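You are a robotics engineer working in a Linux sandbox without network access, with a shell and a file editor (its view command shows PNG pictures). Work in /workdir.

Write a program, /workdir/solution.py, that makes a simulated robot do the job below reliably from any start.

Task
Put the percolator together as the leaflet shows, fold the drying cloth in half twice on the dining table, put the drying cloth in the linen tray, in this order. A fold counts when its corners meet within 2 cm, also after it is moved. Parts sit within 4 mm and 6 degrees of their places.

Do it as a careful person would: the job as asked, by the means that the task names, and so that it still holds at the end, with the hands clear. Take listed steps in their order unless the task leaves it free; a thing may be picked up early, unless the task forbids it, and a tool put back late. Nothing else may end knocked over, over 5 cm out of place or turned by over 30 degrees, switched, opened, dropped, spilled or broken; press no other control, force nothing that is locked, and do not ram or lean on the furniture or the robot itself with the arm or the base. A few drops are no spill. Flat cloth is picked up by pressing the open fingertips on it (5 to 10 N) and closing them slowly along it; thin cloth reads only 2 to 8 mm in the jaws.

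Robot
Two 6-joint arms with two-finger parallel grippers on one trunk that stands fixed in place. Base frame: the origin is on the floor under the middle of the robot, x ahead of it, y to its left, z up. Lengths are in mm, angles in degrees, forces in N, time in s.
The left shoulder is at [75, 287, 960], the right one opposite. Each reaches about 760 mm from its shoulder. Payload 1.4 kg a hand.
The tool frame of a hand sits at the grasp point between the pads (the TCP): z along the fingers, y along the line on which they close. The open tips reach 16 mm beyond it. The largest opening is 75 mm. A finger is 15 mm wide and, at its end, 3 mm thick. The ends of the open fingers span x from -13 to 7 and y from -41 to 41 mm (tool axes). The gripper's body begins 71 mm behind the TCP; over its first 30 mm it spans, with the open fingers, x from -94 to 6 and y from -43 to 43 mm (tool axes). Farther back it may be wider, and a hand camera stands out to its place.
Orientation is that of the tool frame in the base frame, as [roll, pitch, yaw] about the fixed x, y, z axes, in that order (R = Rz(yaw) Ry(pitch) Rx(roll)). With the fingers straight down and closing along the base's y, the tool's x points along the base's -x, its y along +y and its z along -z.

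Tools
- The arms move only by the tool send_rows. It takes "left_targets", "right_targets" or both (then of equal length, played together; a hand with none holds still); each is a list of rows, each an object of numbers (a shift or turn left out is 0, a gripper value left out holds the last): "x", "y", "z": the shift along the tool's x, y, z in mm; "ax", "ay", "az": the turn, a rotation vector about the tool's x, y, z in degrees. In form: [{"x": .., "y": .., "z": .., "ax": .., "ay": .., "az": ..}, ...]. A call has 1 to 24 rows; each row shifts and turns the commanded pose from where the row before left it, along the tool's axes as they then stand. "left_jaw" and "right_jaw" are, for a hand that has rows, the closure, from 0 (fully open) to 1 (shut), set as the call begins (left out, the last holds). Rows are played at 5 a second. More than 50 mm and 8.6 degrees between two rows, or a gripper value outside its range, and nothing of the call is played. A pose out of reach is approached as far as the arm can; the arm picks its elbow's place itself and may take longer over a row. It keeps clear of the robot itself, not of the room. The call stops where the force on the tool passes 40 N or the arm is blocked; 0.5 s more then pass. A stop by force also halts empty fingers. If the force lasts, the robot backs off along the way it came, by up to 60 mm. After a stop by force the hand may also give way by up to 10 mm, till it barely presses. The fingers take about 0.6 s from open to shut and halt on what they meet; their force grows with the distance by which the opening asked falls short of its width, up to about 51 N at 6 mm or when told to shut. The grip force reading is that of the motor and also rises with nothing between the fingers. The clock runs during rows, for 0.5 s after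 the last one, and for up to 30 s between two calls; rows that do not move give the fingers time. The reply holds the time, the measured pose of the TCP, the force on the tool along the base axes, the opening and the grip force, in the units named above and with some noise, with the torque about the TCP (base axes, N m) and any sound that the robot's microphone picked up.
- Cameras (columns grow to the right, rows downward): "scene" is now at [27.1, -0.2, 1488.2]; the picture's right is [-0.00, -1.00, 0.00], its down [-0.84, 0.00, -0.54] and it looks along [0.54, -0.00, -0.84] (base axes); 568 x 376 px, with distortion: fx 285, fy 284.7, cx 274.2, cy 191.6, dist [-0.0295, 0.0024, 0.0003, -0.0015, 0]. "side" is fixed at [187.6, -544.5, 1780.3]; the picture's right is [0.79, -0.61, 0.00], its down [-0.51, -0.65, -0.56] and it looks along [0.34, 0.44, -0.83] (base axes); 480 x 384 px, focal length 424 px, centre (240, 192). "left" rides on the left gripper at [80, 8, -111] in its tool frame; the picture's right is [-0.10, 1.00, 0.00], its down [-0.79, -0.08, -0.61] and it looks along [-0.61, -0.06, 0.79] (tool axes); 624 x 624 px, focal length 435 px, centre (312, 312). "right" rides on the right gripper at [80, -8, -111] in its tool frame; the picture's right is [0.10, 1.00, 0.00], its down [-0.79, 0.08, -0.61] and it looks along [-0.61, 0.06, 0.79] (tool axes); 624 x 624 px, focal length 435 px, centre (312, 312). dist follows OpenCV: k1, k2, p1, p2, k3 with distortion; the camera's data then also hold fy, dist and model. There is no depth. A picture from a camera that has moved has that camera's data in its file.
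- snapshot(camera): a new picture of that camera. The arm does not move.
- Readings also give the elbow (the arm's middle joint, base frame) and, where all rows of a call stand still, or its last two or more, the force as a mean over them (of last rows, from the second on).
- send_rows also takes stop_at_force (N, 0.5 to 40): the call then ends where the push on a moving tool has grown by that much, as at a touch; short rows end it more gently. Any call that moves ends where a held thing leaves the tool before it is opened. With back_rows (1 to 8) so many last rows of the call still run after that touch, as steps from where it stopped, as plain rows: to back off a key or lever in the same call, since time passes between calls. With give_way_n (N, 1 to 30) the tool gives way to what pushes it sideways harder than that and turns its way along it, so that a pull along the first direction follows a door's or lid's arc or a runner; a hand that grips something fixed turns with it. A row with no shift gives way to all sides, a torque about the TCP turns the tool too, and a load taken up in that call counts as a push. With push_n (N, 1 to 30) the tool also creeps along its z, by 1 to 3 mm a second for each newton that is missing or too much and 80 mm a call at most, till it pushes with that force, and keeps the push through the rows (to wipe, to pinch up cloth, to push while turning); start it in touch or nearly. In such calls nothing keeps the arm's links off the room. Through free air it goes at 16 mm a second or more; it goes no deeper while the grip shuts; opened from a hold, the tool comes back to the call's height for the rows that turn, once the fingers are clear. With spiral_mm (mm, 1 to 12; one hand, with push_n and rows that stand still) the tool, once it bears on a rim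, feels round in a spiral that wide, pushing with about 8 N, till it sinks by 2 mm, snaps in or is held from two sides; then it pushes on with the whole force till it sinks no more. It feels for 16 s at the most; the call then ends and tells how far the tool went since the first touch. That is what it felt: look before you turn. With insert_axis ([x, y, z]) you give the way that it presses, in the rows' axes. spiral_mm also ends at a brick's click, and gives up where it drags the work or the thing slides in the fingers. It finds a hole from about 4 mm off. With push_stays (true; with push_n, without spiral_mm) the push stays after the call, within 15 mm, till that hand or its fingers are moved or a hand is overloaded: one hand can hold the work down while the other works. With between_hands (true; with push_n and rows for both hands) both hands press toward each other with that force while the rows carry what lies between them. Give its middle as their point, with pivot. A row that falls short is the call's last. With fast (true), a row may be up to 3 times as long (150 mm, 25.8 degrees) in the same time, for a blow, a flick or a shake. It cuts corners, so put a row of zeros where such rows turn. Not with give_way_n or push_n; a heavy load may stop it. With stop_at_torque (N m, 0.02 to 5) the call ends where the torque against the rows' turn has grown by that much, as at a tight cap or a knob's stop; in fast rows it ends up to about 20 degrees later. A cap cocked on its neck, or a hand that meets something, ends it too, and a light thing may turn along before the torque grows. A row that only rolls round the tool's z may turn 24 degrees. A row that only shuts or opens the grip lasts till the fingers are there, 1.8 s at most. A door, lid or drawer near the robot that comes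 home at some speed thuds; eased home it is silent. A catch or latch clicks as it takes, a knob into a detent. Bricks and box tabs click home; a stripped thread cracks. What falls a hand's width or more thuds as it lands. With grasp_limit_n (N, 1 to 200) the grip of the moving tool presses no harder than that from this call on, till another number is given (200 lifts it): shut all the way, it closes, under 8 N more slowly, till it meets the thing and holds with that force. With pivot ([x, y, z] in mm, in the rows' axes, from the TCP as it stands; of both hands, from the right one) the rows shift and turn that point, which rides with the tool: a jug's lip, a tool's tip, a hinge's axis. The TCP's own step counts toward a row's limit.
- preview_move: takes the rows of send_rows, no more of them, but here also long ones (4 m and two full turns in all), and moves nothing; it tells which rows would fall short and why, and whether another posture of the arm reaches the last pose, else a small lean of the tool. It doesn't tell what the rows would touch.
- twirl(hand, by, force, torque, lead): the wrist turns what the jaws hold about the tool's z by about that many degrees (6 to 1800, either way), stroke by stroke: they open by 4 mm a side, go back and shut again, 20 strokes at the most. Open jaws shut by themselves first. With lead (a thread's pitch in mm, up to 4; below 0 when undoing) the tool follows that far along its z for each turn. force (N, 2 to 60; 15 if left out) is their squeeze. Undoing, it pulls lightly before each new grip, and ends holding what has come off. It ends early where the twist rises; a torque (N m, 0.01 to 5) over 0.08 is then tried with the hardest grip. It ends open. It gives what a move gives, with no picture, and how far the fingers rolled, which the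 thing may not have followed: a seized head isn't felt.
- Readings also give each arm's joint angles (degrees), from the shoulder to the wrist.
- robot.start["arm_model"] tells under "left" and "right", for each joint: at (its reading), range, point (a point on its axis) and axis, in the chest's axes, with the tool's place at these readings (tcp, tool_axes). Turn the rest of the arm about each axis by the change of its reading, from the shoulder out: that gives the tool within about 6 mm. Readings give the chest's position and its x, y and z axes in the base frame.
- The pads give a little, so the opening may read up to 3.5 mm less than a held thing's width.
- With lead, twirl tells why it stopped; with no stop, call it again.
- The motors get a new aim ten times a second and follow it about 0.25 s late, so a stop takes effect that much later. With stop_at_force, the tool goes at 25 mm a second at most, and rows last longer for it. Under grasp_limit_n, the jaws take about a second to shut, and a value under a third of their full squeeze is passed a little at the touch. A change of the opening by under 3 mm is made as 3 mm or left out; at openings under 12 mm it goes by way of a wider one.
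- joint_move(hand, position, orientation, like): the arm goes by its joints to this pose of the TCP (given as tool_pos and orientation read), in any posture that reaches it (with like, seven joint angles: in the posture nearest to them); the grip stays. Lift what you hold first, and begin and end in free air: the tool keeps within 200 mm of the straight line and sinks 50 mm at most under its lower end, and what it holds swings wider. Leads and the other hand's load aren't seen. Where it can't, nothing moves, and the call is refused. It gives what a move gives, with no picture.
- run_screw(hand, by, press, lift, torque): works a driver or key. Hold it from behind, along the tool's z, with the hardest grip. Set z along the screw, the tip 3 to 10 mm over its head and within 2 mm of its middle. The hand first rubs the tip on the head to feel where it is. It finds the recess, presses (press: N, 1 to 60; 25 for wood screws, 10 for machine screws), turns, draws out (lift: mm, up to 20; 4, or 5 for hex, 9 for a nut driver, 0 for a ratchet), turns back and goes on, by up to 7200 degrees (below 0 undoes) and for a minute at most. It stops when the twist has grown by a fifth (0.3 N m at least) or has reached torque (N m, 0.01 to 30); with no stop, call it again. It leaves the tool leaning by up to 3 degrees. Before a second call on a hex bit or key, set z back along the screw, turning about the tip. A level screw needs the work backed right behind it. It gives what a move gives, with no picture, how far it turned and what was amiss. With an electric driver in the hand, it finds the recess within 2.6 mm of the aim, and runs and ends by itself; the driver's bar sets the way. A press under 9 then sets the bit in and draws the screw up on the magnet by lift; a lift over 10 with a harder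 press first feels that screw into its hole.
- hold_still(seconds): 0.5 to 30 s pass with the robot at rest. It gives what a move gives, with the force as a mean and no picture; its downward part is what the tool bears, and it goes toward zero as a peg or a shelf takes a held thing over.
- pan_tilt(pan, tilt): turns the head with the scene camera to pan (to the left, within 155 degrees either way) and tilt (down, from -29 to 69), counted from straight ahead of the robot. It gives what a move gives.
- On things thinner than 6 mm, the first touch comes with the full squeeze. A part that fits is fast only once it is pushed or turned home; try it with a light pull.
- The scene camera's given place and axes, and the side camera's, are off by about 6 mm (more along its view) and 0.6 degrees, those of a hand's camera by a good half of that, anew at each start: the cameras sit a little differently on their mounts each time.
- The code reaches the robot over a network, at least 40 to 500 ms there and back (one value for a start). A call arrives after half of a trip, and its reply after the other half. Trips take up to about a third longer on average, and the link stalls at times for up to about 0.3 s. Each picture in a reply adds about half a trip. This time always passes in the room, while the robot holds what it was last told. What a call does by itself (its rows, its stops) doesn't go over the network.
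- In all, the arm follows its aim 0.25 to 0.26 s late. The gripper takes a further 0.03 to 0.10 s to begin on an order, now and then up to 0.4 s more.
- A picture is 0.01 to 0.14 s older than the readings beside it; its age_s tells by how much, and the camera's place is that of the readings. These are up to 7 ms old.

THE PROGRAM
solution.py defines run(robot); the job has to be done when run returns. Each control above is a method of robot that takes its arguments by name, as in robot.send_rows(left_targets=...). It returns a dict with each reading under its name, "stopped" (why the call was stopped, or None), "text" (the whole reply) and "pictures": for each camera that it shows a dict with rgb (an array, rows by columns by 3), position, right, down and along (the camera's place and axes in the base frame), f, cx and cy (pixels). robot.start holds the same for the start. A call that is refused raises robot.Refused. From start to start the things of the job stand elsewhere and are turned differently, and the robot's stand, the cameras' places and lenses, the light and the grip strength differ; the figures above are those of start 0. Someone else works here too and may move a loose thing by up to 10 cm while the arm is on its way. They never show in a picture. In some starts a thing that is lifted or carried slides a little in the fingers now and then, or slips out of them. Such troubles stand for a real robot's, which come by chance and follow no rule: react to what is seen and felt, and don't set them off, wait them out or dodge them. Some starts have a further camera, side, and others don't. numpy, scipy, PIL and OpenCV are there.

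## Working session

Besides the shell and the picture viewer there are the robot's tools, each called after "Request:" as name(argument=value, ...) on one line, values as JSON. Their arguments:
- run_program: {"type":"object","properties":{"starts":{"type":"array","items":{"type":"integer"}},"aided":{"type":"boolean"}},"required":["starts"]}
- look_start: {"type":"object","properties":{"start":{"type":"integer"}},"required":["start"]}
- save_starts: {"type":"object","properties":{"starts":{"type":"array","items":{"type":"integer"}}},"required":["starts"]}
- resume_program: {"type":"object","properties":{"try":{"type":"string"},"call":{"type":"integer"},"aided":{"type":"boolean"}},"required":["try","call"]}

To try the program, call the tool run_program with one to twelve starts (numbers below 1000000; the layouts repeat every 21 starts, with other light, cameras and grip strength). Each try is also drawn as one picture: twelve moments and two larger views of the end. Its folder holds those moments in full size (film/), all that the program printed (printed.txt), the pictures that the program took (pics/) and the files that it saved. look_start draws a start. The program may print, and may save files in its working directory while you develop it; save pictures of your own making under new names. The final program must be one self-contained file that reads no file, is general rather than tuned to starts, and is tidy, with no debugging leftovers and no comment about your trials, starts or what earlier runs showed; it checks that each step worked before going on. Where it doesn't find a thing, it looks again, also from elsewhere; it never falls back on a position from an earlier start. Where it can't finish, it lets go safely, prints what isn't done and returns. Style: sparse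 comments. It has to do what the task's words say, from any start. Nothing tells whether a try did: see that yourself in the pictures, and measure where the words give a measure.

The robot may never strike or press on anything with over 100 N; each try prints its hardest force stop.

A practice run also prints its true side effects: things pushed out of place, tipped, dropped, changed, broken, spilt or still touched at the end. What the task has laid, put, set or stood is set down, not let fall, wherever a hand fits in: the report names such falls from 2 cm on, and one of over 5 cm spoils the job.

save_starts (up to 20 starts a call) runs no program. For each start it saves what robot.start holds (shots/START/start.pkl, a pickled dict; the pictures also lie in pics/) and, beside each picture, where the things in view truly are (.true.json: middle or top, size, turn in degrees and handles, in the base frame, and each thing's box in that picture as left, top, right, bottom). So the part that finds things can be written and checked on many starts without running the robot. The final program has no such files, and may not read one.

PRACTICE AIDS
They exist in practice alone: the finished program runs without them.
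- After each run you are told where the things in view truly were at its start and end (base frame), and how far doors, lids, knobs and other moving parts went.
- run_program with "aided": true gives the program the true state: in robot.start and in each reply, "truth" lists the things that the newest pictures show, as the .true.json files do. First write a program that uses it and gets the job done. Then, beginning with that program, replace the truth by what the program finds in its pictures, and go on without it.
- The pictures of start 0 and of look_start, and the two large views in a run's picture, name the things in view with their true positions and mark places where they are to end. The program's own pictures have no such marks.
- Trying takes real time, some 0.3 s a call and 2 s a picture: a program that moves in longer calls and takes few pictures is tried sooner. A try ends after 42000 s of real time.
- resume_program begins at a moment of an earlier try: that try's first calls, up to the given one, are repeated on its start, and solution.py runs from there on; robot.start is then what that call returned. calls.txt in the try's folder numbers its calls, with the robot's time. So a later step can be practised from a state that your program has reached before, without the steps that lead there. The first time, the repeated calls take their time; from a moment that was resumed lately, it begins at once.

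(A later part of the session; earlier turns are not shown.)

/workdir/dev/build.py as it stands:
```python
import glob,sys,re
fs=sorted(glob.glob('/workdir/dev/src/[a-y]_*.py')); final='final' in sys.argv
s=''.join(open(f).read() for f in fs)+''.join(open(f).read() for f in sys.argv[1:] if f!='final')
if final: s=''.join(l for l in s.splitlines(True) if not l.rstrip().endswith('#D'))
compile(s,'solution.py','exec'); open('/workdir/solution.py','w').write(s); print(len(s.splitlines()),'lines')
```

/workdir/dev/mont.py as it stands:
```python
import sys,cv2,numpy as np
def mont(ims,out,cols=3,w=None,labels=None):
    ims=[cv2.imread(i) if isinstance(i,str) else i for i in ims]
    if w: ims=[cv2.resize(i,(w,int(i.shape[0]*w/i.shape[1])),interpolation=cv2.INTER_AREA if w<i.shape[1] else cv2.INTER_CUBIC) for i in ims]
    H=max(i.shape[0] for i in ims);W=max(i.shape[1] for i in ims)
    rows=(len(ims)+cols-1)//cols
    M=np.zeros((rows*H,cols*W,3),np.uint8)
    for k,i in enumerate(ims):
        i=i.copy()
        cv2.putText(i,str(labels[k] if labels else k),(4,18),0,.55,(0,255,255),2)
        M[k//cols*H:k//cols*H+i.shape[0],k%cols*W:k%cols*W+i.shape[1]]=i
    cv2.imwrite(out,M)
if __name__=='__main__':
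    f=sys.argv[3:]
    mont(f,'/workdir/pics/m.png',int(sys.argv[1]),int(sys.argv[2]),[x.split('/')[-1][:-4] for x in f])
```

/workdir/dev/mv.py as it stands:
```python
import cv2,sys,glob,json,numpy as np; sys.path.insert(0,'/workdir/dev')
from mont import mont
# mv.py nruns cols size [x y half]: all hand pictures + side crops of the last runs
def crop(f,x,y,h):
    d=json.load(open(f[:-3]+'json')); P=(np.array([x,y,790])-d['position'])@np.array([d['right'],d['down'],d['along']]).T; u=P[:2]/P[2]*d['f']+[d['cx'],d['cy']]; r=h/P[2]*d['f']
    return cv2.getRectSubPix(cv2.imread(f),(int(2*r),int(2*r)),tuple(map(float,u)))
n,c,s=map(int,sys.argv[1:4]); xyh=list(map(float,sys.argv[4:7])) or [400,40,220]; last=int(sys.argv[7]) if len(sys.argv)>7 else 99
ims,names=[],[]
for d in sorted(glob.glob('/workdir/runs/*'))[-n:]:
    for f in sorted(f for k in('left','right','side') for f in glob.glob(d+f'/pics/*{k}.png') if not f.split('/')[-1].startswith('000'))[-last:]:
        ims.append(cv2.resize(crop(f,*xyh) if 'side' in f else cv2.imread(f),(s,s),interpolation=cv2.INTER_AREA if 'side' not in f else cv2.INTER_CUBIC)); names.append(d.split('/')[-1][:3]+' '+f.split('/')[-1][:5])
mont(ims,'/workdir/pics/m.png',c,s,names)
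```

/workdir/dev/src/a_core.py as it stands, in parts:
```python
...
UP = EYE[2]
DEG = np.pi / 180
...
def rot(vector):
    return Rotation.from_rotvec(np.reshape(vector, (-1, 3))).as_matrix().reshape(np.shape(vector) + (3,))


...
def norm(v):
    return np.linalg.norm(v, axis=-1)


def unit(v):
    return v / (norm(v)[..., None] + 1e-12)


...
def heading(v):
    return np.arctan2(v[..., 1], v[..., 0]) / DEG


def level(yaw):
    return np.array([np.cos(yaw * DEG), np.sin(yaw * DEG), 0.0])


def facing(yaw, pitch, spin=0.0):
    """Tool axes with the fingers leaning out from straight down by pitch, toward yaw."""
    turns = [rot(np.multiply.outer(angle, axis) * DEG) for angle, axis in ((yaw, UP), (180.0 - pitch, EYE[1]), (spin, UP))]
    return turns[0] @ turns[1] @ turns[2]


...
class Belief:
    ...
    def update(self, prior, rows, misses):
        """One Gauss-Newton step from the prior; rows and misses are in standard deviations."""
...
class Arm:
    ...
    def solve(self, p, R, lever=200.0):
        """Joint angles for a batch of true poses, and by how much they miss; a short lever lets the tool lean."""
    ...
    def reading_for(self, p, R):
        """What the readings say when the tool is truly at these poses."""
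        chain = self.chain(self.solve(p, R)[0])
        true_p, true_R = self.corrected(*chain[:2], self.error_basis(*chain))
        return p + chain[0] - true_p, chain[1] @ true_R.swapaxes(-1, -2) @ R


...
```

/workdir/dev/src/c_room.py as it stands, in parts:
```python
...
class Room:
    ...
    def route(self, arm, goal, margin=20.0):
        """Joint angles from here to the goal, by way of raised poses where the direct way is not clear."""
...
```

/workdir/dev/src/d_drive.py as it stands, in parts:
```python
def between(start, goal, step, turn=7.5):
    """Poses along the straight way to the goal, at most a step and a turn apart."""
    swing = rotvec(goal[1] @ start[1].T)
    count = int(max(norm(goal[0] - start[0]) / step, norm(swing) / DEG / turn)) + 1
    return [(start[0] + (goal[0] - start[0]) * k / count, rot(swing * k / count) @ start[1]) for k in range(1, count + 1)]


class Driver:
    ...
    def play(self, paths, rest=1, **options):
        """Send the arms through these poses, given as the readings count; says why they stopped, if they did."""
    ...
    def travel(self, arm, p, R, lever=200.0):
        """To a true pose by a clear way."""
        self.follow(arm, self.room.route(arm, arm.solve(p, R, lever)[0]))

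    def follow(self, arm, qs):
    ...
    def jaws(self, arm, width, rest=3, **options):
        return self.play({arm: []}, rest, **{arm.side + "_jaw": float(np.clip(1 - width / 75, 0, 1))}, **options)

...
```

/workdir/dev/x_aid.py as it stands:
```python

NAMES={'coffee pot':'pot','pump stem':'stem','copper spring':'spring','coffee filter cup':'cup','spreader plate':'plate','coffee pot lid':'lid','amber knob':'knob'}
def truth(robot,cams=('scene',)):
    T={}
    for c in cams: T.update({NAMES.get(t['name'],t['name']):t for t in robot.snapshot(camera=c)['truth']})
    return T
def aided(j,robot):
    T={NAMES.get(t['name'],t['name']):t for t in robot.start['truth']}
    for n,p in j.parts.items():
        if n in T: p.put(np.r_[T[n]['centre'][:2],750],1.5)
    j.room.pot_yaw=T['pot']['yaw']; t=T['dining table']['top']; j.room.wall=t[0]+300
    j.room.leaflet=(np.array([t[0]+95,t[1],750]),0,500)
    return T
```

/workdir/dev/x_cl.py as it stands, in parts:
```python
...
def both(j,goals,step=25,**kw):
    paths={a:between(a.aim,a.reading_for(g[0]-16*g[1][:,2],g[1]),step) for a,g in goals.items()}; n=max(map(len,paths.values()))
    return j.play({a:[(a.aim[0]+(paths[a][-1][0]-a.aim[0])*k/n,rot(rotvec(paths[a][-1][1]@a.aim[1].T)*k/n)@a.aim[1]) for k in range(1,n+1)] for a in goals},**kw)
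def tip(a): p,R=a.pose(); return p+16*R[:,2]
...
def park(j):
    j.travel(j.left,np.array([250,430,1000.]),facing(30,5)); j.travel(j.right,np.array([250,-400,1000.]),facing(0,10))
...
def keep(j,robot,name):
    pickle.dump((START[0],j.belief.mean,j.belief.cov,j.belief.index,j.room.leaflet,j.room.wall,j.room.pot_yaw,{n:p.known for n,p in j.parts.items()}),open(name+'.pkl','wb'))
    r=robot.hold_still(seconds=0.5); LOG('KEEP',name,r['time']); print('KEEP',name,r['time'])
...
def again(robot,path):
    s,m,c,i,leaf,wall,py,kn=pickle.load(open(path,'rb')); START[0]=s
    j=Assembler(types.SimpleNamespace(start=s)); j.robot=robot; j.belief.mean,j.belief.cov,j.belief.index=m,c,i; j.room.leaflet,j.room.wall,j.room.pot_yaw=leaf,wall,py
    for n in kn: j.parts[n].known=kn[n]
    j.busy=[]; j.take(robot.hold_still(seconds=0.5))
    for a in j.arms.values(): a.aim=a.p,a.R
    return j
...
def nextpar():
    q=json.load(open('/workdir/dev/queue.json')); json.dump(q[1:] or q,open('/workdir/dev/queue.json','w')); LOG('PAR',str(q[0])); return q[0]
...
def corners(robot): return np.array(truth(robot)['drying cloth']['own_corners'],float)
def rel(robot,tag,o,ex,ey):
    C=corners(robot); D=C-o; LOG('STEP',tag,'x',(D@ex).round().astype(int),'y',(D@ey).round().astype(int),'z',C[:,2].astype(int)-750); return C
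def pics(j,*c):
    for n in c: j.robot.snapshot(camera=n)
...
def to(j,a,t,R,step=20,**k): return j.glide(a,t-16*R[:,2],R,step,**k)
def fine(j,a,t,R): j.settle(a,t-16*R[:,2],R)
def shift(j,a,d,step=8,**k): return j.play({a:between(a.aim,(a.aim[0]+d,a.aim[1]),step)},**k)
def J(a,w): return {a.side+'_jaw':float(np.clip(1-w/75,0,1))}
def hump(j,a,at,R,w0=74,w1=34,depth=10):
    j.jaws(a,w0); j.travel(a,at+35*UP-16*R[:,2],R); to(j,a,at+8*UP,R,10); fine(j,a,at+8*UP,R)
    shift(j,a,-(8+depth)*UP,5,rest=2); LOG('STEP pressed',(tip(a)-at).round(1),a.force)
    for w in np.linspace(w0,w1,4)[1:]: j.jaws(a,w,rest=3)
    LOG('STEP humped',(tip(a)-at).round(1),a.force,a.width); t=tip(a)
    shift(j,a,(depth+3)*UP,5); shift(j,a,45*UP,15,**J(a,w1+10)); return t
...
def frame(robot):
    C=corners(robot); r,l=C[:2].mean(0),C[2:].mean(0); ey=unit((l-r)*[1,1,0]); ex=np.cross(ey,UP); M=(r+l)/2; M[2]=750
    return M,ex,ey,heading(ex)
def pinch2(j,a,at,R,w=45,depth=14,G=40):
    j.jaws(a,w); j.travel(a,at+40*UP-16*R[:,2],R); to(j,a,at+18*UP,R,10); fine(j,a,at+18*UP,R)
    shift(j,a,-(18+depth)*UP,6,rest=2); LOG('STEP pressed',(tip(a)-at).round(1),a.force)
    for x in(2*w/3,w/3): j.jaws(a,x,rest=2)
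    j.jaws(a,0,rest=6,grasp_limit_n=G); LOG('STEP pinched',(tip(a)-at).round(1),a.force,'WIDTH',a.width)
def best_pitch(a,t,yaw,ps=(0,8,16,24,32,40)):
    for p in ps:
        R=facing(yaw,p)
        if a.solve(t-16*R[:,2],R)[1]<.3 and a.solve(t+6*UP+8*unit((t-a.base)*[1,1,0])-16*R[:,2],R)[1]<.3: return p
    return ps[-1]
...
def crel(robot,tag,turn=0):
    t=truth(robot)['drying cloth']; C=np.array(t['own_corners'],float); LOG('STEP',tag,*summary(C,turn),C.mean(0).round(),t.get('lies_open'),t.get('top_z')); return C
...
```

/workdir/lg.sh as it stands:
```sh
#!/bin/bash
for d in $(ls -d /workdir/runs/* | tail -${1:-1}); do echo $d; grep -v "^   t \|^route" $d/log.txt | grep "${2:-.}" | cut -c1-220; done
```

View /workdir/pics/m.png

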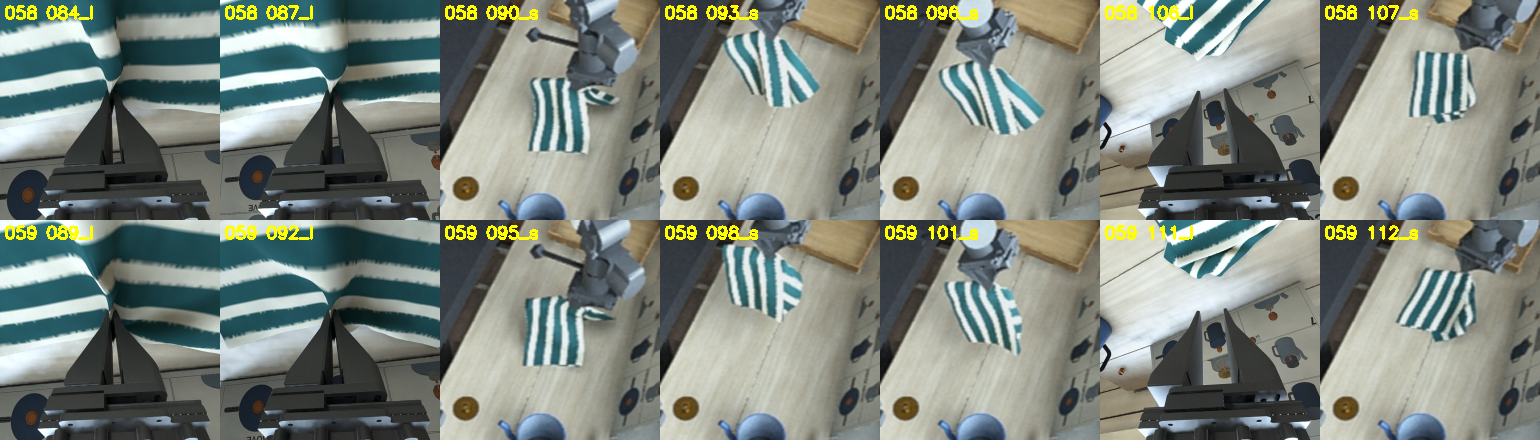

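```bash
cd /workdir
cat >> dev/x_cl.py <<'E'
def poses(j,a,ps,step=25,**kw):
    path=[a.aim]
    for t,R in ps: path+=between(path[-1],a.reading_for(t-16*R[:,2],R),step)
    return j.play({a:path[1:]},**kw)
def flip(j,robot,a,A,B,yaw,T,ex,ey,slack=.9,hi=65,M=None,pic=True):
    mid=(A+B)/2; r=norm(B-A)/2
    def pose(th):
        s=np.sin(th*DEG); return mid+(A-mid)*np.cos(th*DEG)+UP*r*slack*s,facing(yaw,T+(hi-T)*s,th-90)
    for ths in((15,30,45),(60,75,90),(105,120,135),(150,160)):
        poses(j,a,[pose(t) for t in ths]); rel(robot,('flip',ths[-1],a.width),M,ex,ey)
        if pic: pics(j,'side')
E
cat > dev/x15.py <<'E'
def run(robot):
    j=again(robot,'/workdir/runs/038_start2/strip.pkl'); L,Rr=j.left,j.right; P=dict(s=110,hx=28,w1=36,T=48,x=22,end=22,slack=.9,w=56); P.update(nextpar())
    M,ex,ey,yaw=frame(robot); C=rel(robot,'start',M,ex,ey); T=P['T']; w=P['w']
    t=hump(j,L,M+(201-P['s'])*ey+P['hx']*ex+3*UP,facing(yaw,0),w1=P['w1'],depth=12); C=rel(robot,'hump',M,ex,ey)
    E=M+ey*((t-M)@ey)+ex*((C.mean(0)-M)@ex); R=facing(yaw,T,-90); u=(np.cos(T*DEG)*ex+np.sin(T*DEG)*UP)*w/2
    j.jaws(L,w); j.travel(L,E-25*ex+40*UP+u-16*R[:,2],R); to(j,L,E-14*ex+8*UP+u,R); fine(j,L,E-14*ex+8*UP+u,R); pics(j,'left')
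    to(j,L,E+P['x']*ex+6*UP+u,R,8); pics(j,'left'); C=rel(robot,'in',M,ex,ey)
    for k in range(2):
        c=C[2:].mean(0); G=np.r_[c[:2],750]+P['x']*ex-(P['end']+(25 if k==0 else 0))*ey; to(j,L,G+10*UP+u,R,10); C=rel(robot,'slid',M,ex,ey); pics(j,'left')
    to(j,L,G+18*UP,R,5,rest=6,grasp_limit_n=40,left_jaw=1.); C=rel(robot,('clamp',L.width,*((tip(L)-M)@rot(UP*yaw*DEG)).round()),M,ex,ey); pics(j,'left')
    A=tip(L); d=C[2:].mean(0)-A; B=C[:2].mean(0)-(d@ex)*ex+(d@ey)*ey; B[2]=750+14
    flip(j,robot,L,A,B,yaw,T,ex,ey,P['slack'],M=M); pics(j,'left'); C=corners(robot); B=C[:2].mean(0)-(d@ex)*ex+(d@ey)*ey; B[2]=750+12
    R=facing(yaw,T,90); to(j,L,B,R,12); fine(j,L,B,R); rel(robot,'down',M,ex,ey); pics(j,'left')
    to(j,L,B+u*20/w,R,4,rest=4,**J(L,20)); rel(robot,'open',M,ex,ey); shift(j,L,-45*ex+6*UP,10); pics(j,'left'); shift(j,L,60*UP,20); park(j); pics(j,'side'); crel(robot,'RESULT'); keep(j,robot,'square')
E
echo '[{}]' > dev/queue.json; python3 dev/build.py dev/x_aid.py dev/x_cl.py dev/x15.py
```

```text
1136 lines
```

Request:
resume_program(try="038_start2", call=56, aided=true)

```text
start 2: the program ran to its end; ended at 143 s after 60 calls; force stops 0; side effects: none; picture: runs/060_start2/film.png
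truly, at the start (base frame, mm): coffee pot middle [456.0, -267.0, 807.0], turned -1.0 degrees; pump stem middle [338.0, -400.0, 815.0], turned 165.0 degrees; copper spring middle [645.0, -360.0, 760.0], turned 36.0 degrees; coffee filter cup middle [234.0, -426.0, 770.0], turned -76.0 degrees; spreader plate middle [266.0, -219.0, 757.0], turned 1.0 degrees; coffee pot lid middle [470.0, -401.0, 773.0], turned -155.0 degrees; amber knob middle [236.0, -337.0, 765.0], turned 2.0 degrees; drying cloth middle [375.0, 41.0, 751.0], its own corners [[226.0, -164.0, 751.0], [508.0, -166.0, 751.0], [517.0, 237.0, 751.0], [235.0, 239.0, 751.0]], 100% lying open; dining table top [471.0, 30.0, 750.0], turned -90.0 degrees; linen tray top [417.0, 411.0, 757.0], turned -99.0 degrees; leaflet middle [666.0, 38.0, 883.0], turned -87.0 degrees
truly, at the end (base frame, mm): coffee pot middle [456.0, -267.0, 807.0], turned -1.0 degrees; pump stem middle [338.0, -400.0, 815.0], turned 165.0 degrees; copper spring middle [645.0, -360.0, 760.0], turned 36.0 degrees; coffee filter cup middle [234.0, -426.0, 770.0], turned -76.0 degrees; spreader plate middle [266.0, -219.0, 757.0], turned 1.0 degrees; coffee pot lid middle [470.0, -401.0, 773.0], turned -155.0 degrees; amber knob middle [236.0, -337.0, 765.0], turned 2.0 degrees; drying cloth middle [380.0, -22.0, 757.0], its own corners [[326.0, -139.0, 753.0], [330.0, -134.0, 751.0], [238.0, 69.0, 751.0], [350.0, -147.0, 759.0]], 41% lying open; dining table top [471.0, 30.0, 750.0], turned -90.0 degrees; linen tray top [417.0, 411.0, 757.0], turned -99.0 degrees; linen tray middle [417.0, 411.0, 765.0], turned -99.0 degrees
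KEEP square 142.5
```

```bash
cd /workdir && ./lg.sh 1 "SHORT\|PAR\|STEP\|RESULT"; python3 dev/mv.py 1 5 310 400 20 240
```

```text
/workdir/runs/060_start2
PAR {}
STEP start x [-2  2  2 -2] y [-204 -198  203  198] z [3 1 1 2]
STEP pressed [1.5 0.1 0.6] [-0.4 -0.1  6.4]
STEP humped [1.8 0.7 0.7] [0.8 0.5 6.7] 35.1
STEP hump x [-13  -9  -9 -13] y [-182 -177  186  180] z [3 1 1 2]
STEP in x [-13  -9  -9 -13] y [-182 -177  186  180] z [3 1 1 2]
STEP slid x [-13  -9   7   5] y [-182 -177  214  210] z [3 1 1 2]
STEP slid x [-13  -9   7  16] y [-182 -177  214  214] z [ 3  1  1 25]
STEP clamp 1.8 29.0 190.0 19.0 x [-13  -9   7  18] y [-182 -177  214  212] z [ 3  1  1 32]
STEP flip 45 1.8 x [-13  -9   3  21] y [-182 -177  215  156] z [  3   1   1 152]
STEP flip 90 1.8 x [-13  -9 -37  14] y [-182 -177  158   16] z [  3   1   1 204]
STEP flip 135 1.8 x [-13  -9 -96   5] y [-182 -177   21 -123] z [  3   1   1 149]
STEP flip 160 1.8 x [ -13   -9 -106    2] y [-182 -177   17 -169] z [ 3  1  1 85]
STEP down x [ -13   -9 -112   -5] y [-182 -177   21 -180] z [ 3  1  1 21]
STEP open x [ -14  -10 -113    7] y [-182 -177   22 -186] z [ 3  1  1 17]
STEP RESULT 243 [[15, -51], [19, -46], [-73, 157], [39, -59]] [3, 1, 1, 9] [311. -88. 754.] 0.41 785.0
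```

View /workdir/pics/m.png

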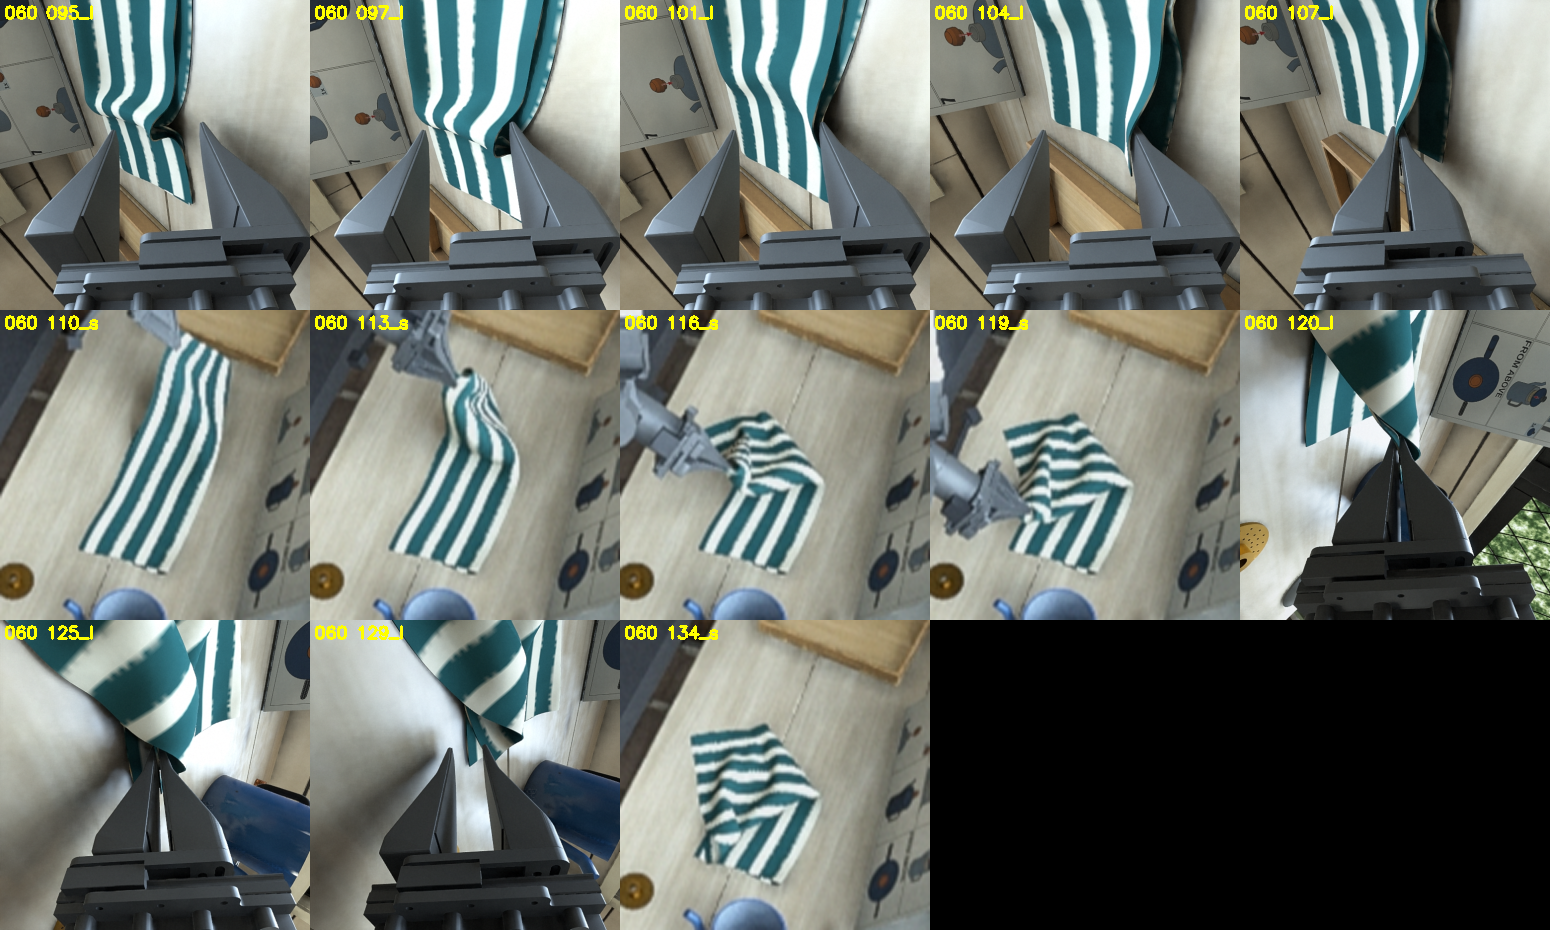

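```bash
cd /workdir && python3 - <<'E'
import cv2,numpy as np
ims=[]
for n in('095','097'):
    im=cv2.imread(f'runs/060_start2/pics/{n}_left.png')[200:360,290:450]; im=np.uint8((im/255.)**.55*255); ims.append(cv2.resize(np.rot90(im,-1),None,fx=3,fy=3,interpolation=cv2.INTER_CUBIC))
cv2.imwrite('pics/m.png',np.hstack(ims))
E
```

```text
(no output)
```

View /workdir/pics/m.png

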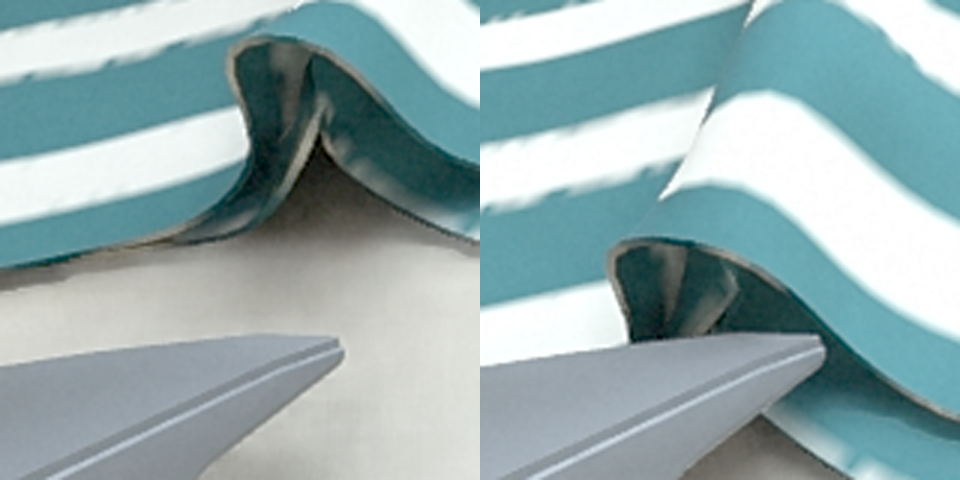

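```bash
cd /workdir
cat > dev/x15.py <<'E'
def run(robot):
    j=again(robot,'/workdir/runs/038_start2/strip.pkl'); L,Rr=j.left,j.right; P=dict(ky=0,kx=118,kw=62,lift=100,back=25,T=48,x=22,end=22,slack=.9,w=56,z=8); P.update(nextpar())
    M,ex,ey,yaw=frame(robot); C=rel(robot,'start',M,ex,ey); T=P['T']; w=P['w']
    K=M+P['kx']*ex+P['ky']*ey; KR=facing(yaw,best_pitch(Rr,K+30*UP,yaw)); pinch2(j,Rr,K+3*UP,KR,P['kw'],depth=16); K=np.r_[tip(Rr)[:2],750]; rel(robot,'K',M,ex,ey)
    U=K+P['lift']*UP-P['back']*ex; to(j,Rr,U,facing(yaw,best_pitch(Rr,U,yaw))); C=rel(robot,'lifted',M,ex,ey); pics(j,'side')
    E=M+ey*((C.mean(0)-M)@ey+P['ky']); R=facing(yaw,T,-90); u=(np.cos(T*DEG)*ex+np.sin(T*DEG)*UP)*w/2
    j.jaws(L,w); j.follow(L,j.room.route(L,L.solve(E-35*ex+20*UP+u-16*R[:,2],R)[0],8)); fine(j,L,E-30*ex+P['z']*UP+u,R); pics(j,'left')
    if P.get('stop'): return
    to(j,L,E+P['x']*ex+P['z']*UP+u,R,8); pics(j,'left'); C=rel(robot,'in',M,ex,ey)
E
echo '[{"stop":1},{"stop":1,"back":0},{"stop":1,"lift":130,"back":0}]' > dev/queue.json; python3 dev/build.py dev/x_aid.py dev/x_cl.py dev/x15.py
cat > dev/rv.py <<'E'
import cv2,sys,glob,numpy as np; sys.path.insert(0,'/workdir/dev')
from mont import mont
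# rv.py nruns cols size last turn half: hand pictures turned upright and brightened
n,c,s,last,k,h=map(int,sys.argv[1:7]); ims,names=[],[]
for d in sorted(glob.glob('/workdir/runs/*'))[-n:]:
    for f in sorted(f for x in('left','right') for f in glob.glob(d+f'/pics/*{x}.png') if not f.split('/')[-1].startswith('000'))[-last:]:
        im=cv2.imread(f)[max(0,250-h):250+h,312-h:312+h]; ims.append(cv2.resize(np.ascontiguousarray(np.rot90(np.uint8((im/255.)**.6*255),k)),(s,s),interpolation=cv2.INTER_AREA if 2*h>s else cv2.INTER_CUBIC)); names.append(d.split('/')[-1][:3]+' '+f.split('/')[-1][:5])
mont(ims,'/workdir/pics/m.png',c,s,names)
E
```

```text
1131 lines
```

Request:
resume_program(try="038_start2", call=56, aided=true)

```text
start 2: the program ran to its end; ended at 110 s after 22 calls; force stops 0; side effects: drying towel is still touched; picture: runs/061_start2/film.png
truly, at the start (base frame, mm): coffee pot middle [456.0, -267.0, 807.0], turned -1.0 degrees; pump stem middle [338.0, -400.0, 815.0], turned 165.0 degrees; copper spring middle [645.0, -360.0, 760.0], turned 36.0 degrees; coffee filter cup middle [234.0, -426.0, 770.0], turned -76.0 degrees; spreader plate middle [266.0, -219.0, 757.0], turned 1.0 degrees; coffee pot lid middle [470.0, -401.0, 773.0], turned -155.0 degrees; amber knob middle [236.0, -337.0, 765.0], turned 2.0 degrees; drying cloth middle [375.0, 41.0, 751.0], its own corners [[226.0, -164.0, 751.0], [508.0, -166.0, 751.0], [517.0, 237.0, 751.0], [235.0, 239.0, 751.0]], 100% lying open; dining table top [471.0, 30.0, 750.0], turned -90.0 degrees; linen tray top [417.0, 411.0, 757.0], turned -99.0 degrees; leaflet middle [666.0, 38.0, 883.0], turned -87.0 degrees
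truly, at the end (base frame, mm): coffee pot middle [456.0, -267.0, 807.0], turned -1.0 degrees; pump stem middle [338.0, -400.0, 815.0], turned 165.0 degrees; copper spring middle [645.0, -360.0, 760.0], turned 36.0 degrees; coffee filter cup middle [234.0, -426.0, 770.0], turned -76.0 degrees; spreader plate middle [266.0, -219.0, 757.0], turned 1.0 degrees; coffee pot lid middle [470.0, -401.0, 773.0], turned -155.0 degrees; amber knob middle [236.0, -337.0, 765.0], turned 2.0 degrees; drying cloth middle [430.0, 48.0, 773.0], its own corners [[371.0, -124.0, 753.0], [372.0, -119.0, 751.0], [415.0, 218.0, 751.0], [409.0, 214.0, 752.0]], 39% lying open; dining table top [471.0, 30.0, 750.0], turned -90.0 degrees; linen tray top [417.0, 411.0, 757.0], turned -99.0 degrees; leaflet middle [666.0, 38.0, 883.0], turned -87.0 degrees; linen tray middle [417.0, 411.0, 765.0], turned -99.0 degrees
```

Request:
resume_program(try="038_start2", call=56, aided=true)

```text
start 2: the program ran to its end; ended at 110 s after 22 calls; force stops 0; side effects: drying towel is still touched; picture: runs/062_start2/film.png
truly, at the start (base frame, mm): coffee pot middle [456.0, -267.0, 807.0], turned -1.0 degrees; pump stem middle [338.0, -400.0, 815.0], turned 165.0 degrees; copper spring middle [645.0, -360.0, 760.0], turned 36.0 degrees; coffee filter cup middle [234.0, -426.0, 770.0], turned -76.0 degrees; spreader plate middle [266.0, -219.0, 757.0], turned 1.0 degrees; coffee pot lid middle [470.0, -401.0, 773.0], turned -155.0 degrees; amber knob middle [236.0, -337.0, 765.0], turned 2.0 degrees; drying cloth middle [375.0, 41.0, 751.0], its own corners [[226.0, -164.0, 751.0], [508.0, -166.0, 751.0], [517.0, 237.0, 751.0], [235.0, 239.0, 751.0]], 100%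 lying open; dining table top [471.0, 30.0, 750.0], turned -90.0 degrees; linen tray top [417.0, 411.0, 757.0], turned -99.0 degrees; leaflet middle [666.0, 38.0, 883.0], turned -87.0 degrees
truly, at the end (base frame, mm): coffee pot middle [456.0, -267.0, 807.0], turned -1.0 degrees; pump stem middle [338.0, -400.0, 815.0], turned 165.0 degrees; copper spring middle [645.0, -360.0, 760.0], turned 36.0 degrees; coffee filter cup middle [234.0, -426.0, 770.0], turned -76.0 degrees; spreader plate middle [266.0, -219.0, 757.0], turned 1.0 degrees; coffee pot lid middle [470.0, -401.0, 773.0], turned -155.0 degrees; amber knob middle [236.0, -337.0, 765.0], turned 2.0 degrees; drying cloth middle [445.0, 48.0, 772.0], its own corners [[370.0, -113.0, 753.0], [373.0, -108.0, 751.0], [408.0, 209.0, 751.0], [403.0, 204.0, 752.0]], 40% lying open; dining table top [471.0, 30.0, 750.0], turned -90.0 degrees; linen tray top [417.0, 411.0, 757.0], turned -99.0 degrees; leaflet middle [666.0, 38.0, 883.0], turned -87.0 degrees; linen tray middle [417.0, 411.0, 765.0], turned -99.0 degrees
```

Request:
resume_program(try="038_start2", call=56, aided=true)

```text
start 2: the program ran to its end; ended at 110 s after 22 calls; force stops 0; side effects: drying towel is still touched; picture: runs/063_start2/film.png
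truly, at the start (base frame, mm): coffee pot middle [456.0, -267.0, 807.0], turned -1.0 degrees; pump stem middle [338.0, -400.0, 815.0], turned 165.0 degrees; copper spring middle [645.0, -360.0, 760.0], turned 36.0 degrees; coffee filter cup middle [234.0, -426.0, 770.0], turned -76.0 degrees; spreader plate middle [266.0, -219.0, 757.0], turned 1.0 degrees; coffee pot lid middle [470.0, -401.0, 773.0], turned -155.0 degrees; amber knob middle [236.0, -337.0, 765.0], turned 2.0 degrees; drying cloth middle [375.0, 41.0, 751.0], its own corners [[226.0, -164.0, 751.0], [508.0, -166.0, 751.0], [517.0, 237.0, 751.0], [235.0, 239.0, 751.0]], 100% lying open; dining table top [471.0, 30.0, 750.0], turned -90.0 degrees; linen tray top [417.0, 411.0, 757.0], turned -99.0 degrees; leaflet middle [666.0, 38.0, 883.0], turned -87.0 degrees
truly, at the end (base frame, mm): coffee pot middle [456.0, -267.0, 807.0], turned -1.0 degrees; pump stem middle [338.0, -400.0, 815.0], turned 165.0 degrees; copper spring middle [645.0, -360.0, 760.0], turned 36.0 degrees; coffee filter cup middle [234.0, -426.0, 770.0], turned -76.0 degrees; spreader plate middle [266.0, -219.0, 757.0], turned 1.0 degrees; coffee pot lid middle [470.0, -401.0, 773.0], turned -155.0 degrees; amber knob middle [236.0, -337.0, 765.0], turned 2.0 degrees; drying cloth middle [454.0, 51.0, 786.0], its own corners [[364.0, -72.0, 753.0], [367.0, -67.0, 751.0], [426.0, 175.0, 751.0], [421.0, 170.0, 752.0]], 31% lying open; dining table top [471.0, 30.0, 750.0], turned -90.0 degrees; leaflet middle [666.0, 38.0, 883.0], turned -87.0 degrees; linen tray middle [417.0, 411.0, 765.0], turned -99.0 degrees
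```

```bash
cd /workdir && ./lg.sh 3 "SHORT\|PAR\|STEP [Kl]\|RESULT\|WIDTH"; python3 dev/rv.py 3 3 440 1 -1 250
```

```text
/workdir/runs/061_start2
PAR {'stop': 1}
STEP pinched [7.4 3.2 2.3] [-1.2 -0.9  5.5] WIDTH 3.9
STEP K x [21 23 40 35] y [-181 -176  193  189] z [3 1 1 2]
STEP lifted x [24 25 58 52] y [-165 -159  179  175] z [3 1 1 2]
SHORT left hand out of reach, approached as far as the arm can: row 1 (row 1: joint 6 at its end (1 is at the shoulder); short by 4.0 mm and 2.0 degrees)
SHORT left hand out of reach, approached as far as the arm can: row 1 (row 1: joint 6 at its end (1 is at the shoulder); short by 15.0 mm and 7.0 degrees)
SHORT left hand out of reach, approached as far as the arm can: row 1 (row 1: joint 6 at its end (1 is at the shoulder); short by 15.0 mm and 7.0 degrees)
SHORT left hand out of reach, approached as far as the arm can: row 1 (row 1: joint 6 at its end (1 is at the shoulder); short by 14.0 mm and 7.0 degrees)
/workdir/runs/062_start2
PAR {'stop': 1, 'back': 0}
STEP pinched [8.1 4.3 3.6] [-0.6 -0.5  6.6] WIDTH 3.9
STEP K x [14 17 36 31] y [-173 -168  193  189] z [3 1 1 2]
STEP lifted x [23 26 51 47] y [-153 -148  170  165] z [3 1 1 2]
SHORT left hand out of reach, approached as far as the arm can: row 1 (row 1: joint 6 at its end (1 is at the shoulder); short by 5.0 mm and 2.0 degrees)
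SHORT left hand out of reach, approached as far as the arm can: row 1 (row 1: joint 6 at its end (1 is at the shoulder); short by 15.0 mm and 7.0 degrees)
SHORT left hand out of reach, approached as far as the arm can: row 1 (row 1: joint 6 at its end (1 is at the shoulder); short by 15.0 mm and 7.0 degrees)
SHORT left hand out of reach, approached as far as the arm can: row 1 (row 1: joint 6 at its end (1 is at the shoulder); short by 14.0 mm and 7.0 degrees)
/workdir/runs/063_start2
PAR {'stop': 1, 'lift': 130, 'back': 0}
STEP pinched [8.3 3.8 3.5] [-1.5 -1.5  5. ] WIDTH 5.7
STEP K x [14 16 31 25] y [-171 -166  192  188] z [3 1 1 2]
STEP lifted x [15 18 70 66] y [-112 -107  136  131] z [3 1 1 2]
SHORT left hand out of reach, approached as far as the arm can: row 1 (row 1: joint 6 at its end (1 is at the shoulder); short by 4.0 mm and 2.0 degrees)
SHORT left hand out of reach, approached as far as the arm can: row 1 (row 1: joint 6 at its end (1 is at the shoulder); short by 14.0 mm and 7.0 degrees)
SHORT left hand out of reach, approached as far as the arm can: row 1 (row 1: joint 6 at its end (1 is at the shoulder); short by 14.0 mm and 7.0 degrees)
SHORT left hand out of reach, approached as far as the arm can: row 1 (row 1: joint 6 at its end (1 is at the shoulder); short by 14.0 mm and 7.0 degrees)
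```

View /workdir/pics/m.png

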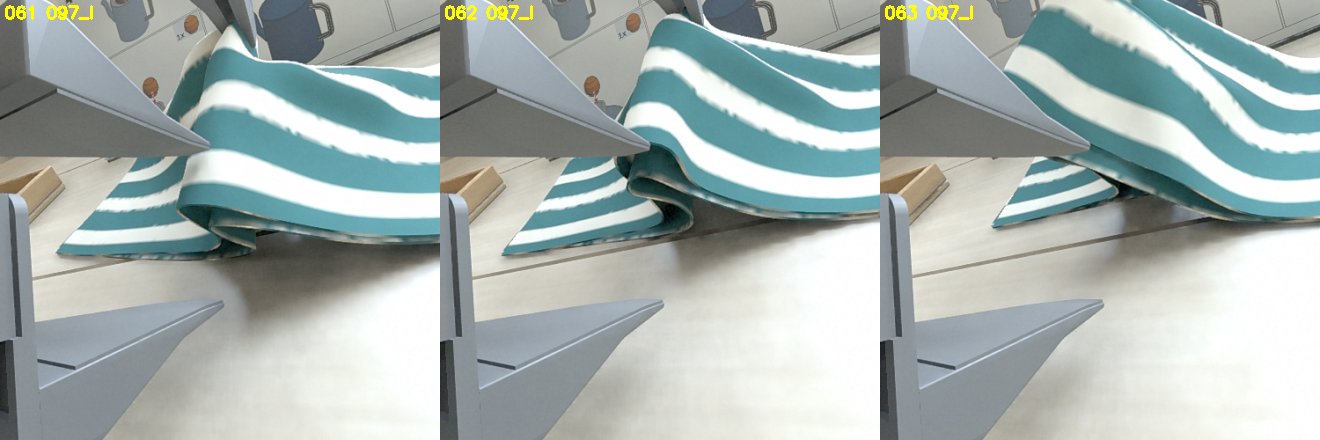

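```bash
cd /workdir
cat > dev/x16.py <<'E'
def run(robot):
    j=again(robot,'/workdir/runs/038_start2/strip.pkl'); a=j.right; P=dict(T=48,w=56,hx=20,ws=[56,50,44]); P.update(nextpar())
    M,ex,ey,yaw=frame(robot); C=rel(robot,'start',M,ex,ey); T=P['T']; w=P['w']
    for y,w1 in zip((-100,5,110),P['ws']):
        H=M+y*ey+P['hx']*ex+3*UP
        t=hump(j,a,H,facing(yaw,best_pitch(a,H,yaw)),w1=w1,depth=12); C=rel(robot,'hump',M,ex,ey)
        E=M+ey*((t-M)@ey); R=facing(yaw+10,T,-90); u=-R[:,1]*np.sign(-R[2,1])*w/2
        j.jaws(a,w); j.travel(a,E-35*ex+25*UP+u-16*R[:,2],R); to(j,a,E-30*ex+8*UP+u,R); pics(j,'right'); shift(j,a,60*UP,20)
E
echo '[{},{"hx":40,"ws":[50,44,56]}]' > dev/queue.json; python3 dev/build.py dev/x_aid.py dev/x_cl.py dev/x16.py
```

```text
1130 lines
```

Request:
resume_program(try="038_start2", call=56, aided=true)

```text
start 2: the program ran to its end; ended at 164 s after 56 calls; force stops 0; side effects: none; picture: runs/064_start2/film.png
truly, at the start (base frame, mm): coffee pot middle [456.0, -267.0, 807.0], turned -1.0 degrees; pump stem middle [338.0, -400.0, 815.0], turned 165.0 degrees; copper spring middle [645.0, -360.0, 760.0], turned 36.0 degrees; coffee filter cup middle [234.0, -426.0, 770.0], turned -76.0 degrees; spreader plate middle [266.0, -219.0, 757.0], turned 1.0 degrees; coffee pot lid middle [470.0, -401.0, 773.0], turned -155.0 degrees; amber knob middle [236.0, -337.0, 765.0], turned 2.0 degrees; drying cloth middle [375.0, 41.0, 751.0], its own corners [[226.0, -164.0, 751.0], [508.0, -166.0, 751.0], [517.0, 237.0, 751.0], [235.0, 239.0, 751.0]], 100% lying open; dining table top [471.0, 30.0, 750.0], turned -90.0 degrees; linen tray top [417.0, 411.0, 757.0], turned -99.0 degrees; leaflet middle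 [666.0, 38.0, 883.0], turned -87.0 degrees
truly, at the end (base frame, mm): coffee pot middle [456.0, -267.0, 807.0], turned -1.0 degrees; pump stem middle [338.0, -400.0, 815.0], turned 165.0 degrees; copper spring middle [645.0, -360.0, 760.0], turned 36.0 degrees; coffee filter cup middle [234.0, -426.0, 770.0], turned -76.0 degrees; spreader plate middle [266.0, -219.0, 757.0], turned 1.0 degrees; coffee pot lid middle [470.0, -401.0, 773.0], turned -155.0 degrees; amber knob middle [236.0, -337.0, 765.0], turned 2.0 degrees; drying cloth middle [411.0, 43.0, 753.0], its own corners [[334.0, -152.0, 753.0], [341.0, -151.0, 751.0], [344.0, 216.0, 751.0], [334.0, 198.0, 752.0]], 50% lying open; dining table top [471.0, 30.0, 750.0], turned -90.0 degrees; linen tray top [417.0, 411.0, 757.0], turned -99.0 degrees; linen tray middle [417.0, 411.0, 765.0], turned -99.0 degrees; leaflet middle [666.0, 38.0, 883.0], turned -87.0 degrees
```

Request:
resume_program(try="038_start2", call=56, aided=true)

```text
start 2: the program ran to its end; ended at 163 s after 57 calls; force stops 0; side effects: none; picture: runs/065_start2/film.png
truly, at the start (base frame, mm): coffee pot middle [456.0, -267.0, 807.0], turned -1.0 degrees; pump stem middle [338.0, -400.0, 815.0], turned 165.0 degrees; copper spring middle [645.0, -360.0, 760.0], turned 36.0 degrees; coffee filter cup middle [234.0, -426.0, 770.0], turned -76.0 degrees; spreader plate middle [266.0, -219.0, 757.0], turned 1.0 degrees; coffee pot lid middle [470.0, -401.0, 773.0], turned -155.0 degrees; amber knob middle [236.0, -337.0, 765.0], turned 2.0 degrees; drying cloth middle [375.0, 41.0, 751.0], its own corners [[226.0, -164.0, 751.0], [508.0, -166.0, 751.0], [517.0, 237.0, 751.0], [235.0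, 239.0, 751.0]], 100% lying open; dining table top [471.0, 30.0, 750.0], turned -90.0 degrees; linen tray top [417.0, 411.0, 757.0], turned -99.0 degrees; leaflet middle [666.0, 38.0, 883.0], turned -87.0 degrees
truly, at the end (base frame, mm): coffee pot middle [456.0, -267.0, 807.0], turned -1.0 degrees; pump stem middle [338.0, -400.0, 815.0], turned 165.0 degrees; copper spring middle [645.0, -360.0, 760.0], turned 36.0 degrees; coffee filter cup middle [234.0, -426.0, 770.0], turned -76.0 degrees; spreader plate middle [266.0, -219.0, 757.0], turned 1.0 degrees; coffee pot lid middle [470.0, -401.0, 773.0], turned -155.0 degrees; amber knob middle [236.0, -337.0, 765.0], turned 2.0 degrees; drying cloth middle [414.0, 40.0, 754.0], its own corners [[343.0, -152.0, 753.0], [346.0, -146.0, 751.0], [354.0, 223.0, 751.0], [346.0, 211.0, 752.0]], 49% lying open; dining table top [471.0, 30.0, 750.0], turned -90.0 degrees; linen tray top [417.0, 411.0, 757.0], turned -99.0 degrees; linen tray middle [417.0, 411.0, 765.0], turned -99.0 degrees; leaflet middle [666.0, 38.0, 883.0], turned -87.0 degrees
```

```bash
cd /workdir && ./lg.sh 2 "SHORT\|PAR\|STEP hump \|RESULT\|WIDTH"; python3 dev/rv.py 2 3 400 3 -1 150
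```

```text
/workdir/runs/064_start2
PAR {}
STEP hump x [-5 -2 -1 -6] y [-199 -194  195  190] z [3 1 1 2]
STEP hump x [-11  -4  -7 -19] y [-196 -194  189  175] z [3 1 1 2]
STEP hump x [-12  -5 -13 -22] y [-193 -192  175  157] z [3 1 1 2]
/workdir/runs/065_start2
PAR {'hx': 40, 'ws': [50, 44, 56]}
STEP hump x [-3  1  0 -5] y [-190 -184  192  187] z [3 1 1 2]
STEP hump x [ -3   0  -4 -11] y [-193 -187  182  172] z [3 1 1 2]
STEP hump x [ -3   0  -3 -11] y [-193 -187  182  170] z [3 1 1 2]
```

View /workdir/pics/m.png

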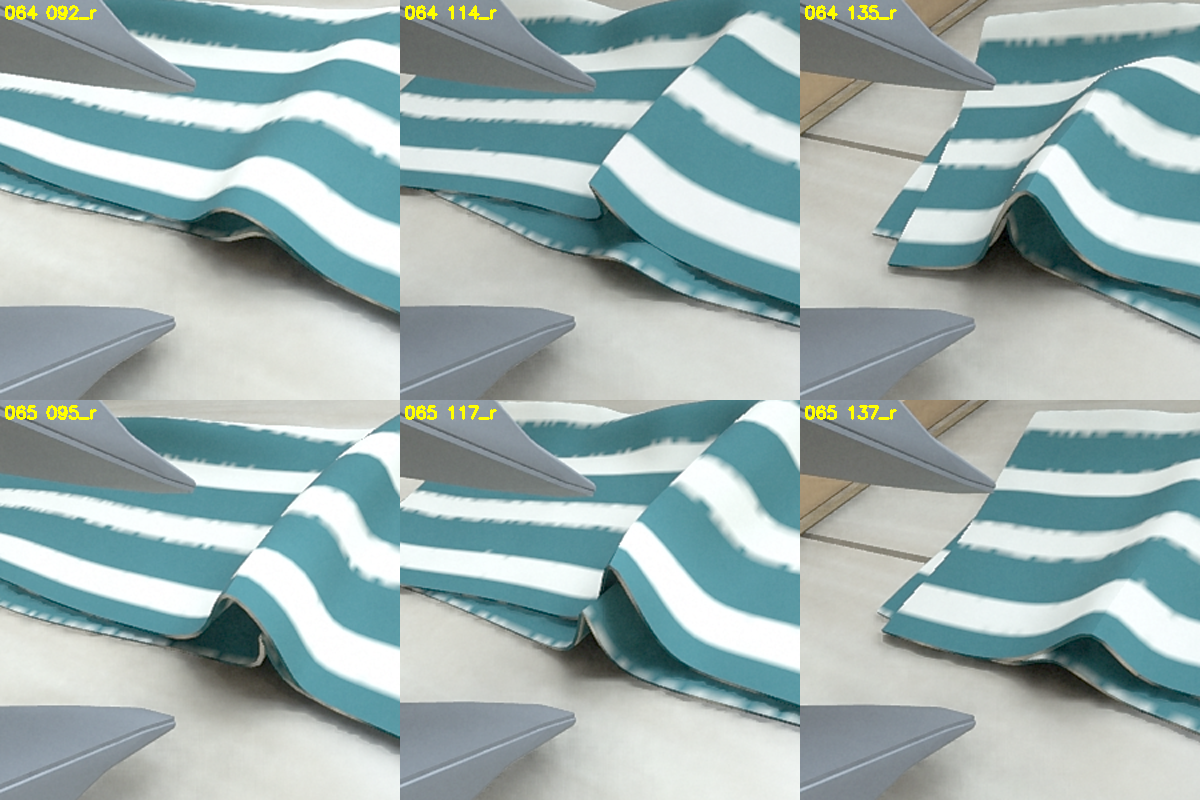

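```bash
cd /workdir
cat >> dev/x_cl.py <<'E'
def fold1h(j,robot,C,turn=0,w=62,inset=45,pull=3,edge=360,dy=0):
    L,Rr=j.left,j.right
    C=C[np.argsort(C[:,0])]; near=C[:2][np.argsort(C[:2,1])]; far=C[2:][np.argsort(C[2:,1])]
    mid=(near+far)/2; ey=unit(mid[1]-mid[0]); ex=np.cross(ey,UP); yaw=heading(ex)
    R={L:facing(yaw-90,0),Rr:facing(yaw+90,0)}; at={L:mid[1]-inset*ey,Rr:mid[0]+inset*ey}
    for a in(L,Rr): pinch2(j,a,at[a],R[a],w,depth=16)
    at={a:np.r_[tip(a)[:2],750]+pull*ey*-a.mirror for a in at}; c0=(at[L]+at[Rr])/2
    d=level(turn); E=np.array([edge,c0[1]+dy,750]); t=turn-yaw
    for c,k in((c0+70*UP,0),(c0+140*UP,0),(E-47*d+140*UP,t),(E+23*d+105*UP,t),(E+123*d+9*UP,t)):
        Z=rot(UP*k*DEG); goals={}
        for a in at:
            p=c+Z@(at[a]-c0); y=yaw+k+90*a.mirror; goals[a]=(p,facing(y,best_pitch(a,p,y)))
        both(j,goals)
    j.jaws(Rr,19,rest=5); shift(j,Rr,50*UP,20); j.travel(Rr,np.array([250,-400,1000.]),facing(0,10))
def lean(a,t,yaw,extra=8):
    R=facing(yaw,0); out=unit((t-a.base)*[1,1,0]); Q=rot(np.multiply.outer(np.arange(0,61,3.),np.cross(out,UP))*DEG)@R
    miss=a.solve(t+extra*out-16*Q[...,2],Q)[1]; return t,Q[np.argmin(np.maximum(miss,.3))]
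E
cat > dev/x17.py <<'E'
def run(robot):
    j=again(robot,'/workdir/runs/013_start2/flat.pkl'); fold1h(j,robot,corners(robot),dy=20); M,ex,ey,yaw=frame(robot); rel(robot,('held',*M.round(),*tip(j.left).round()),M,ex,ey); keep(j,robot,'held')
E
python3 dev/build.py dev/x_aid.py dev/x_cl.py dev/x17.py
```

```text
1141 lines
```

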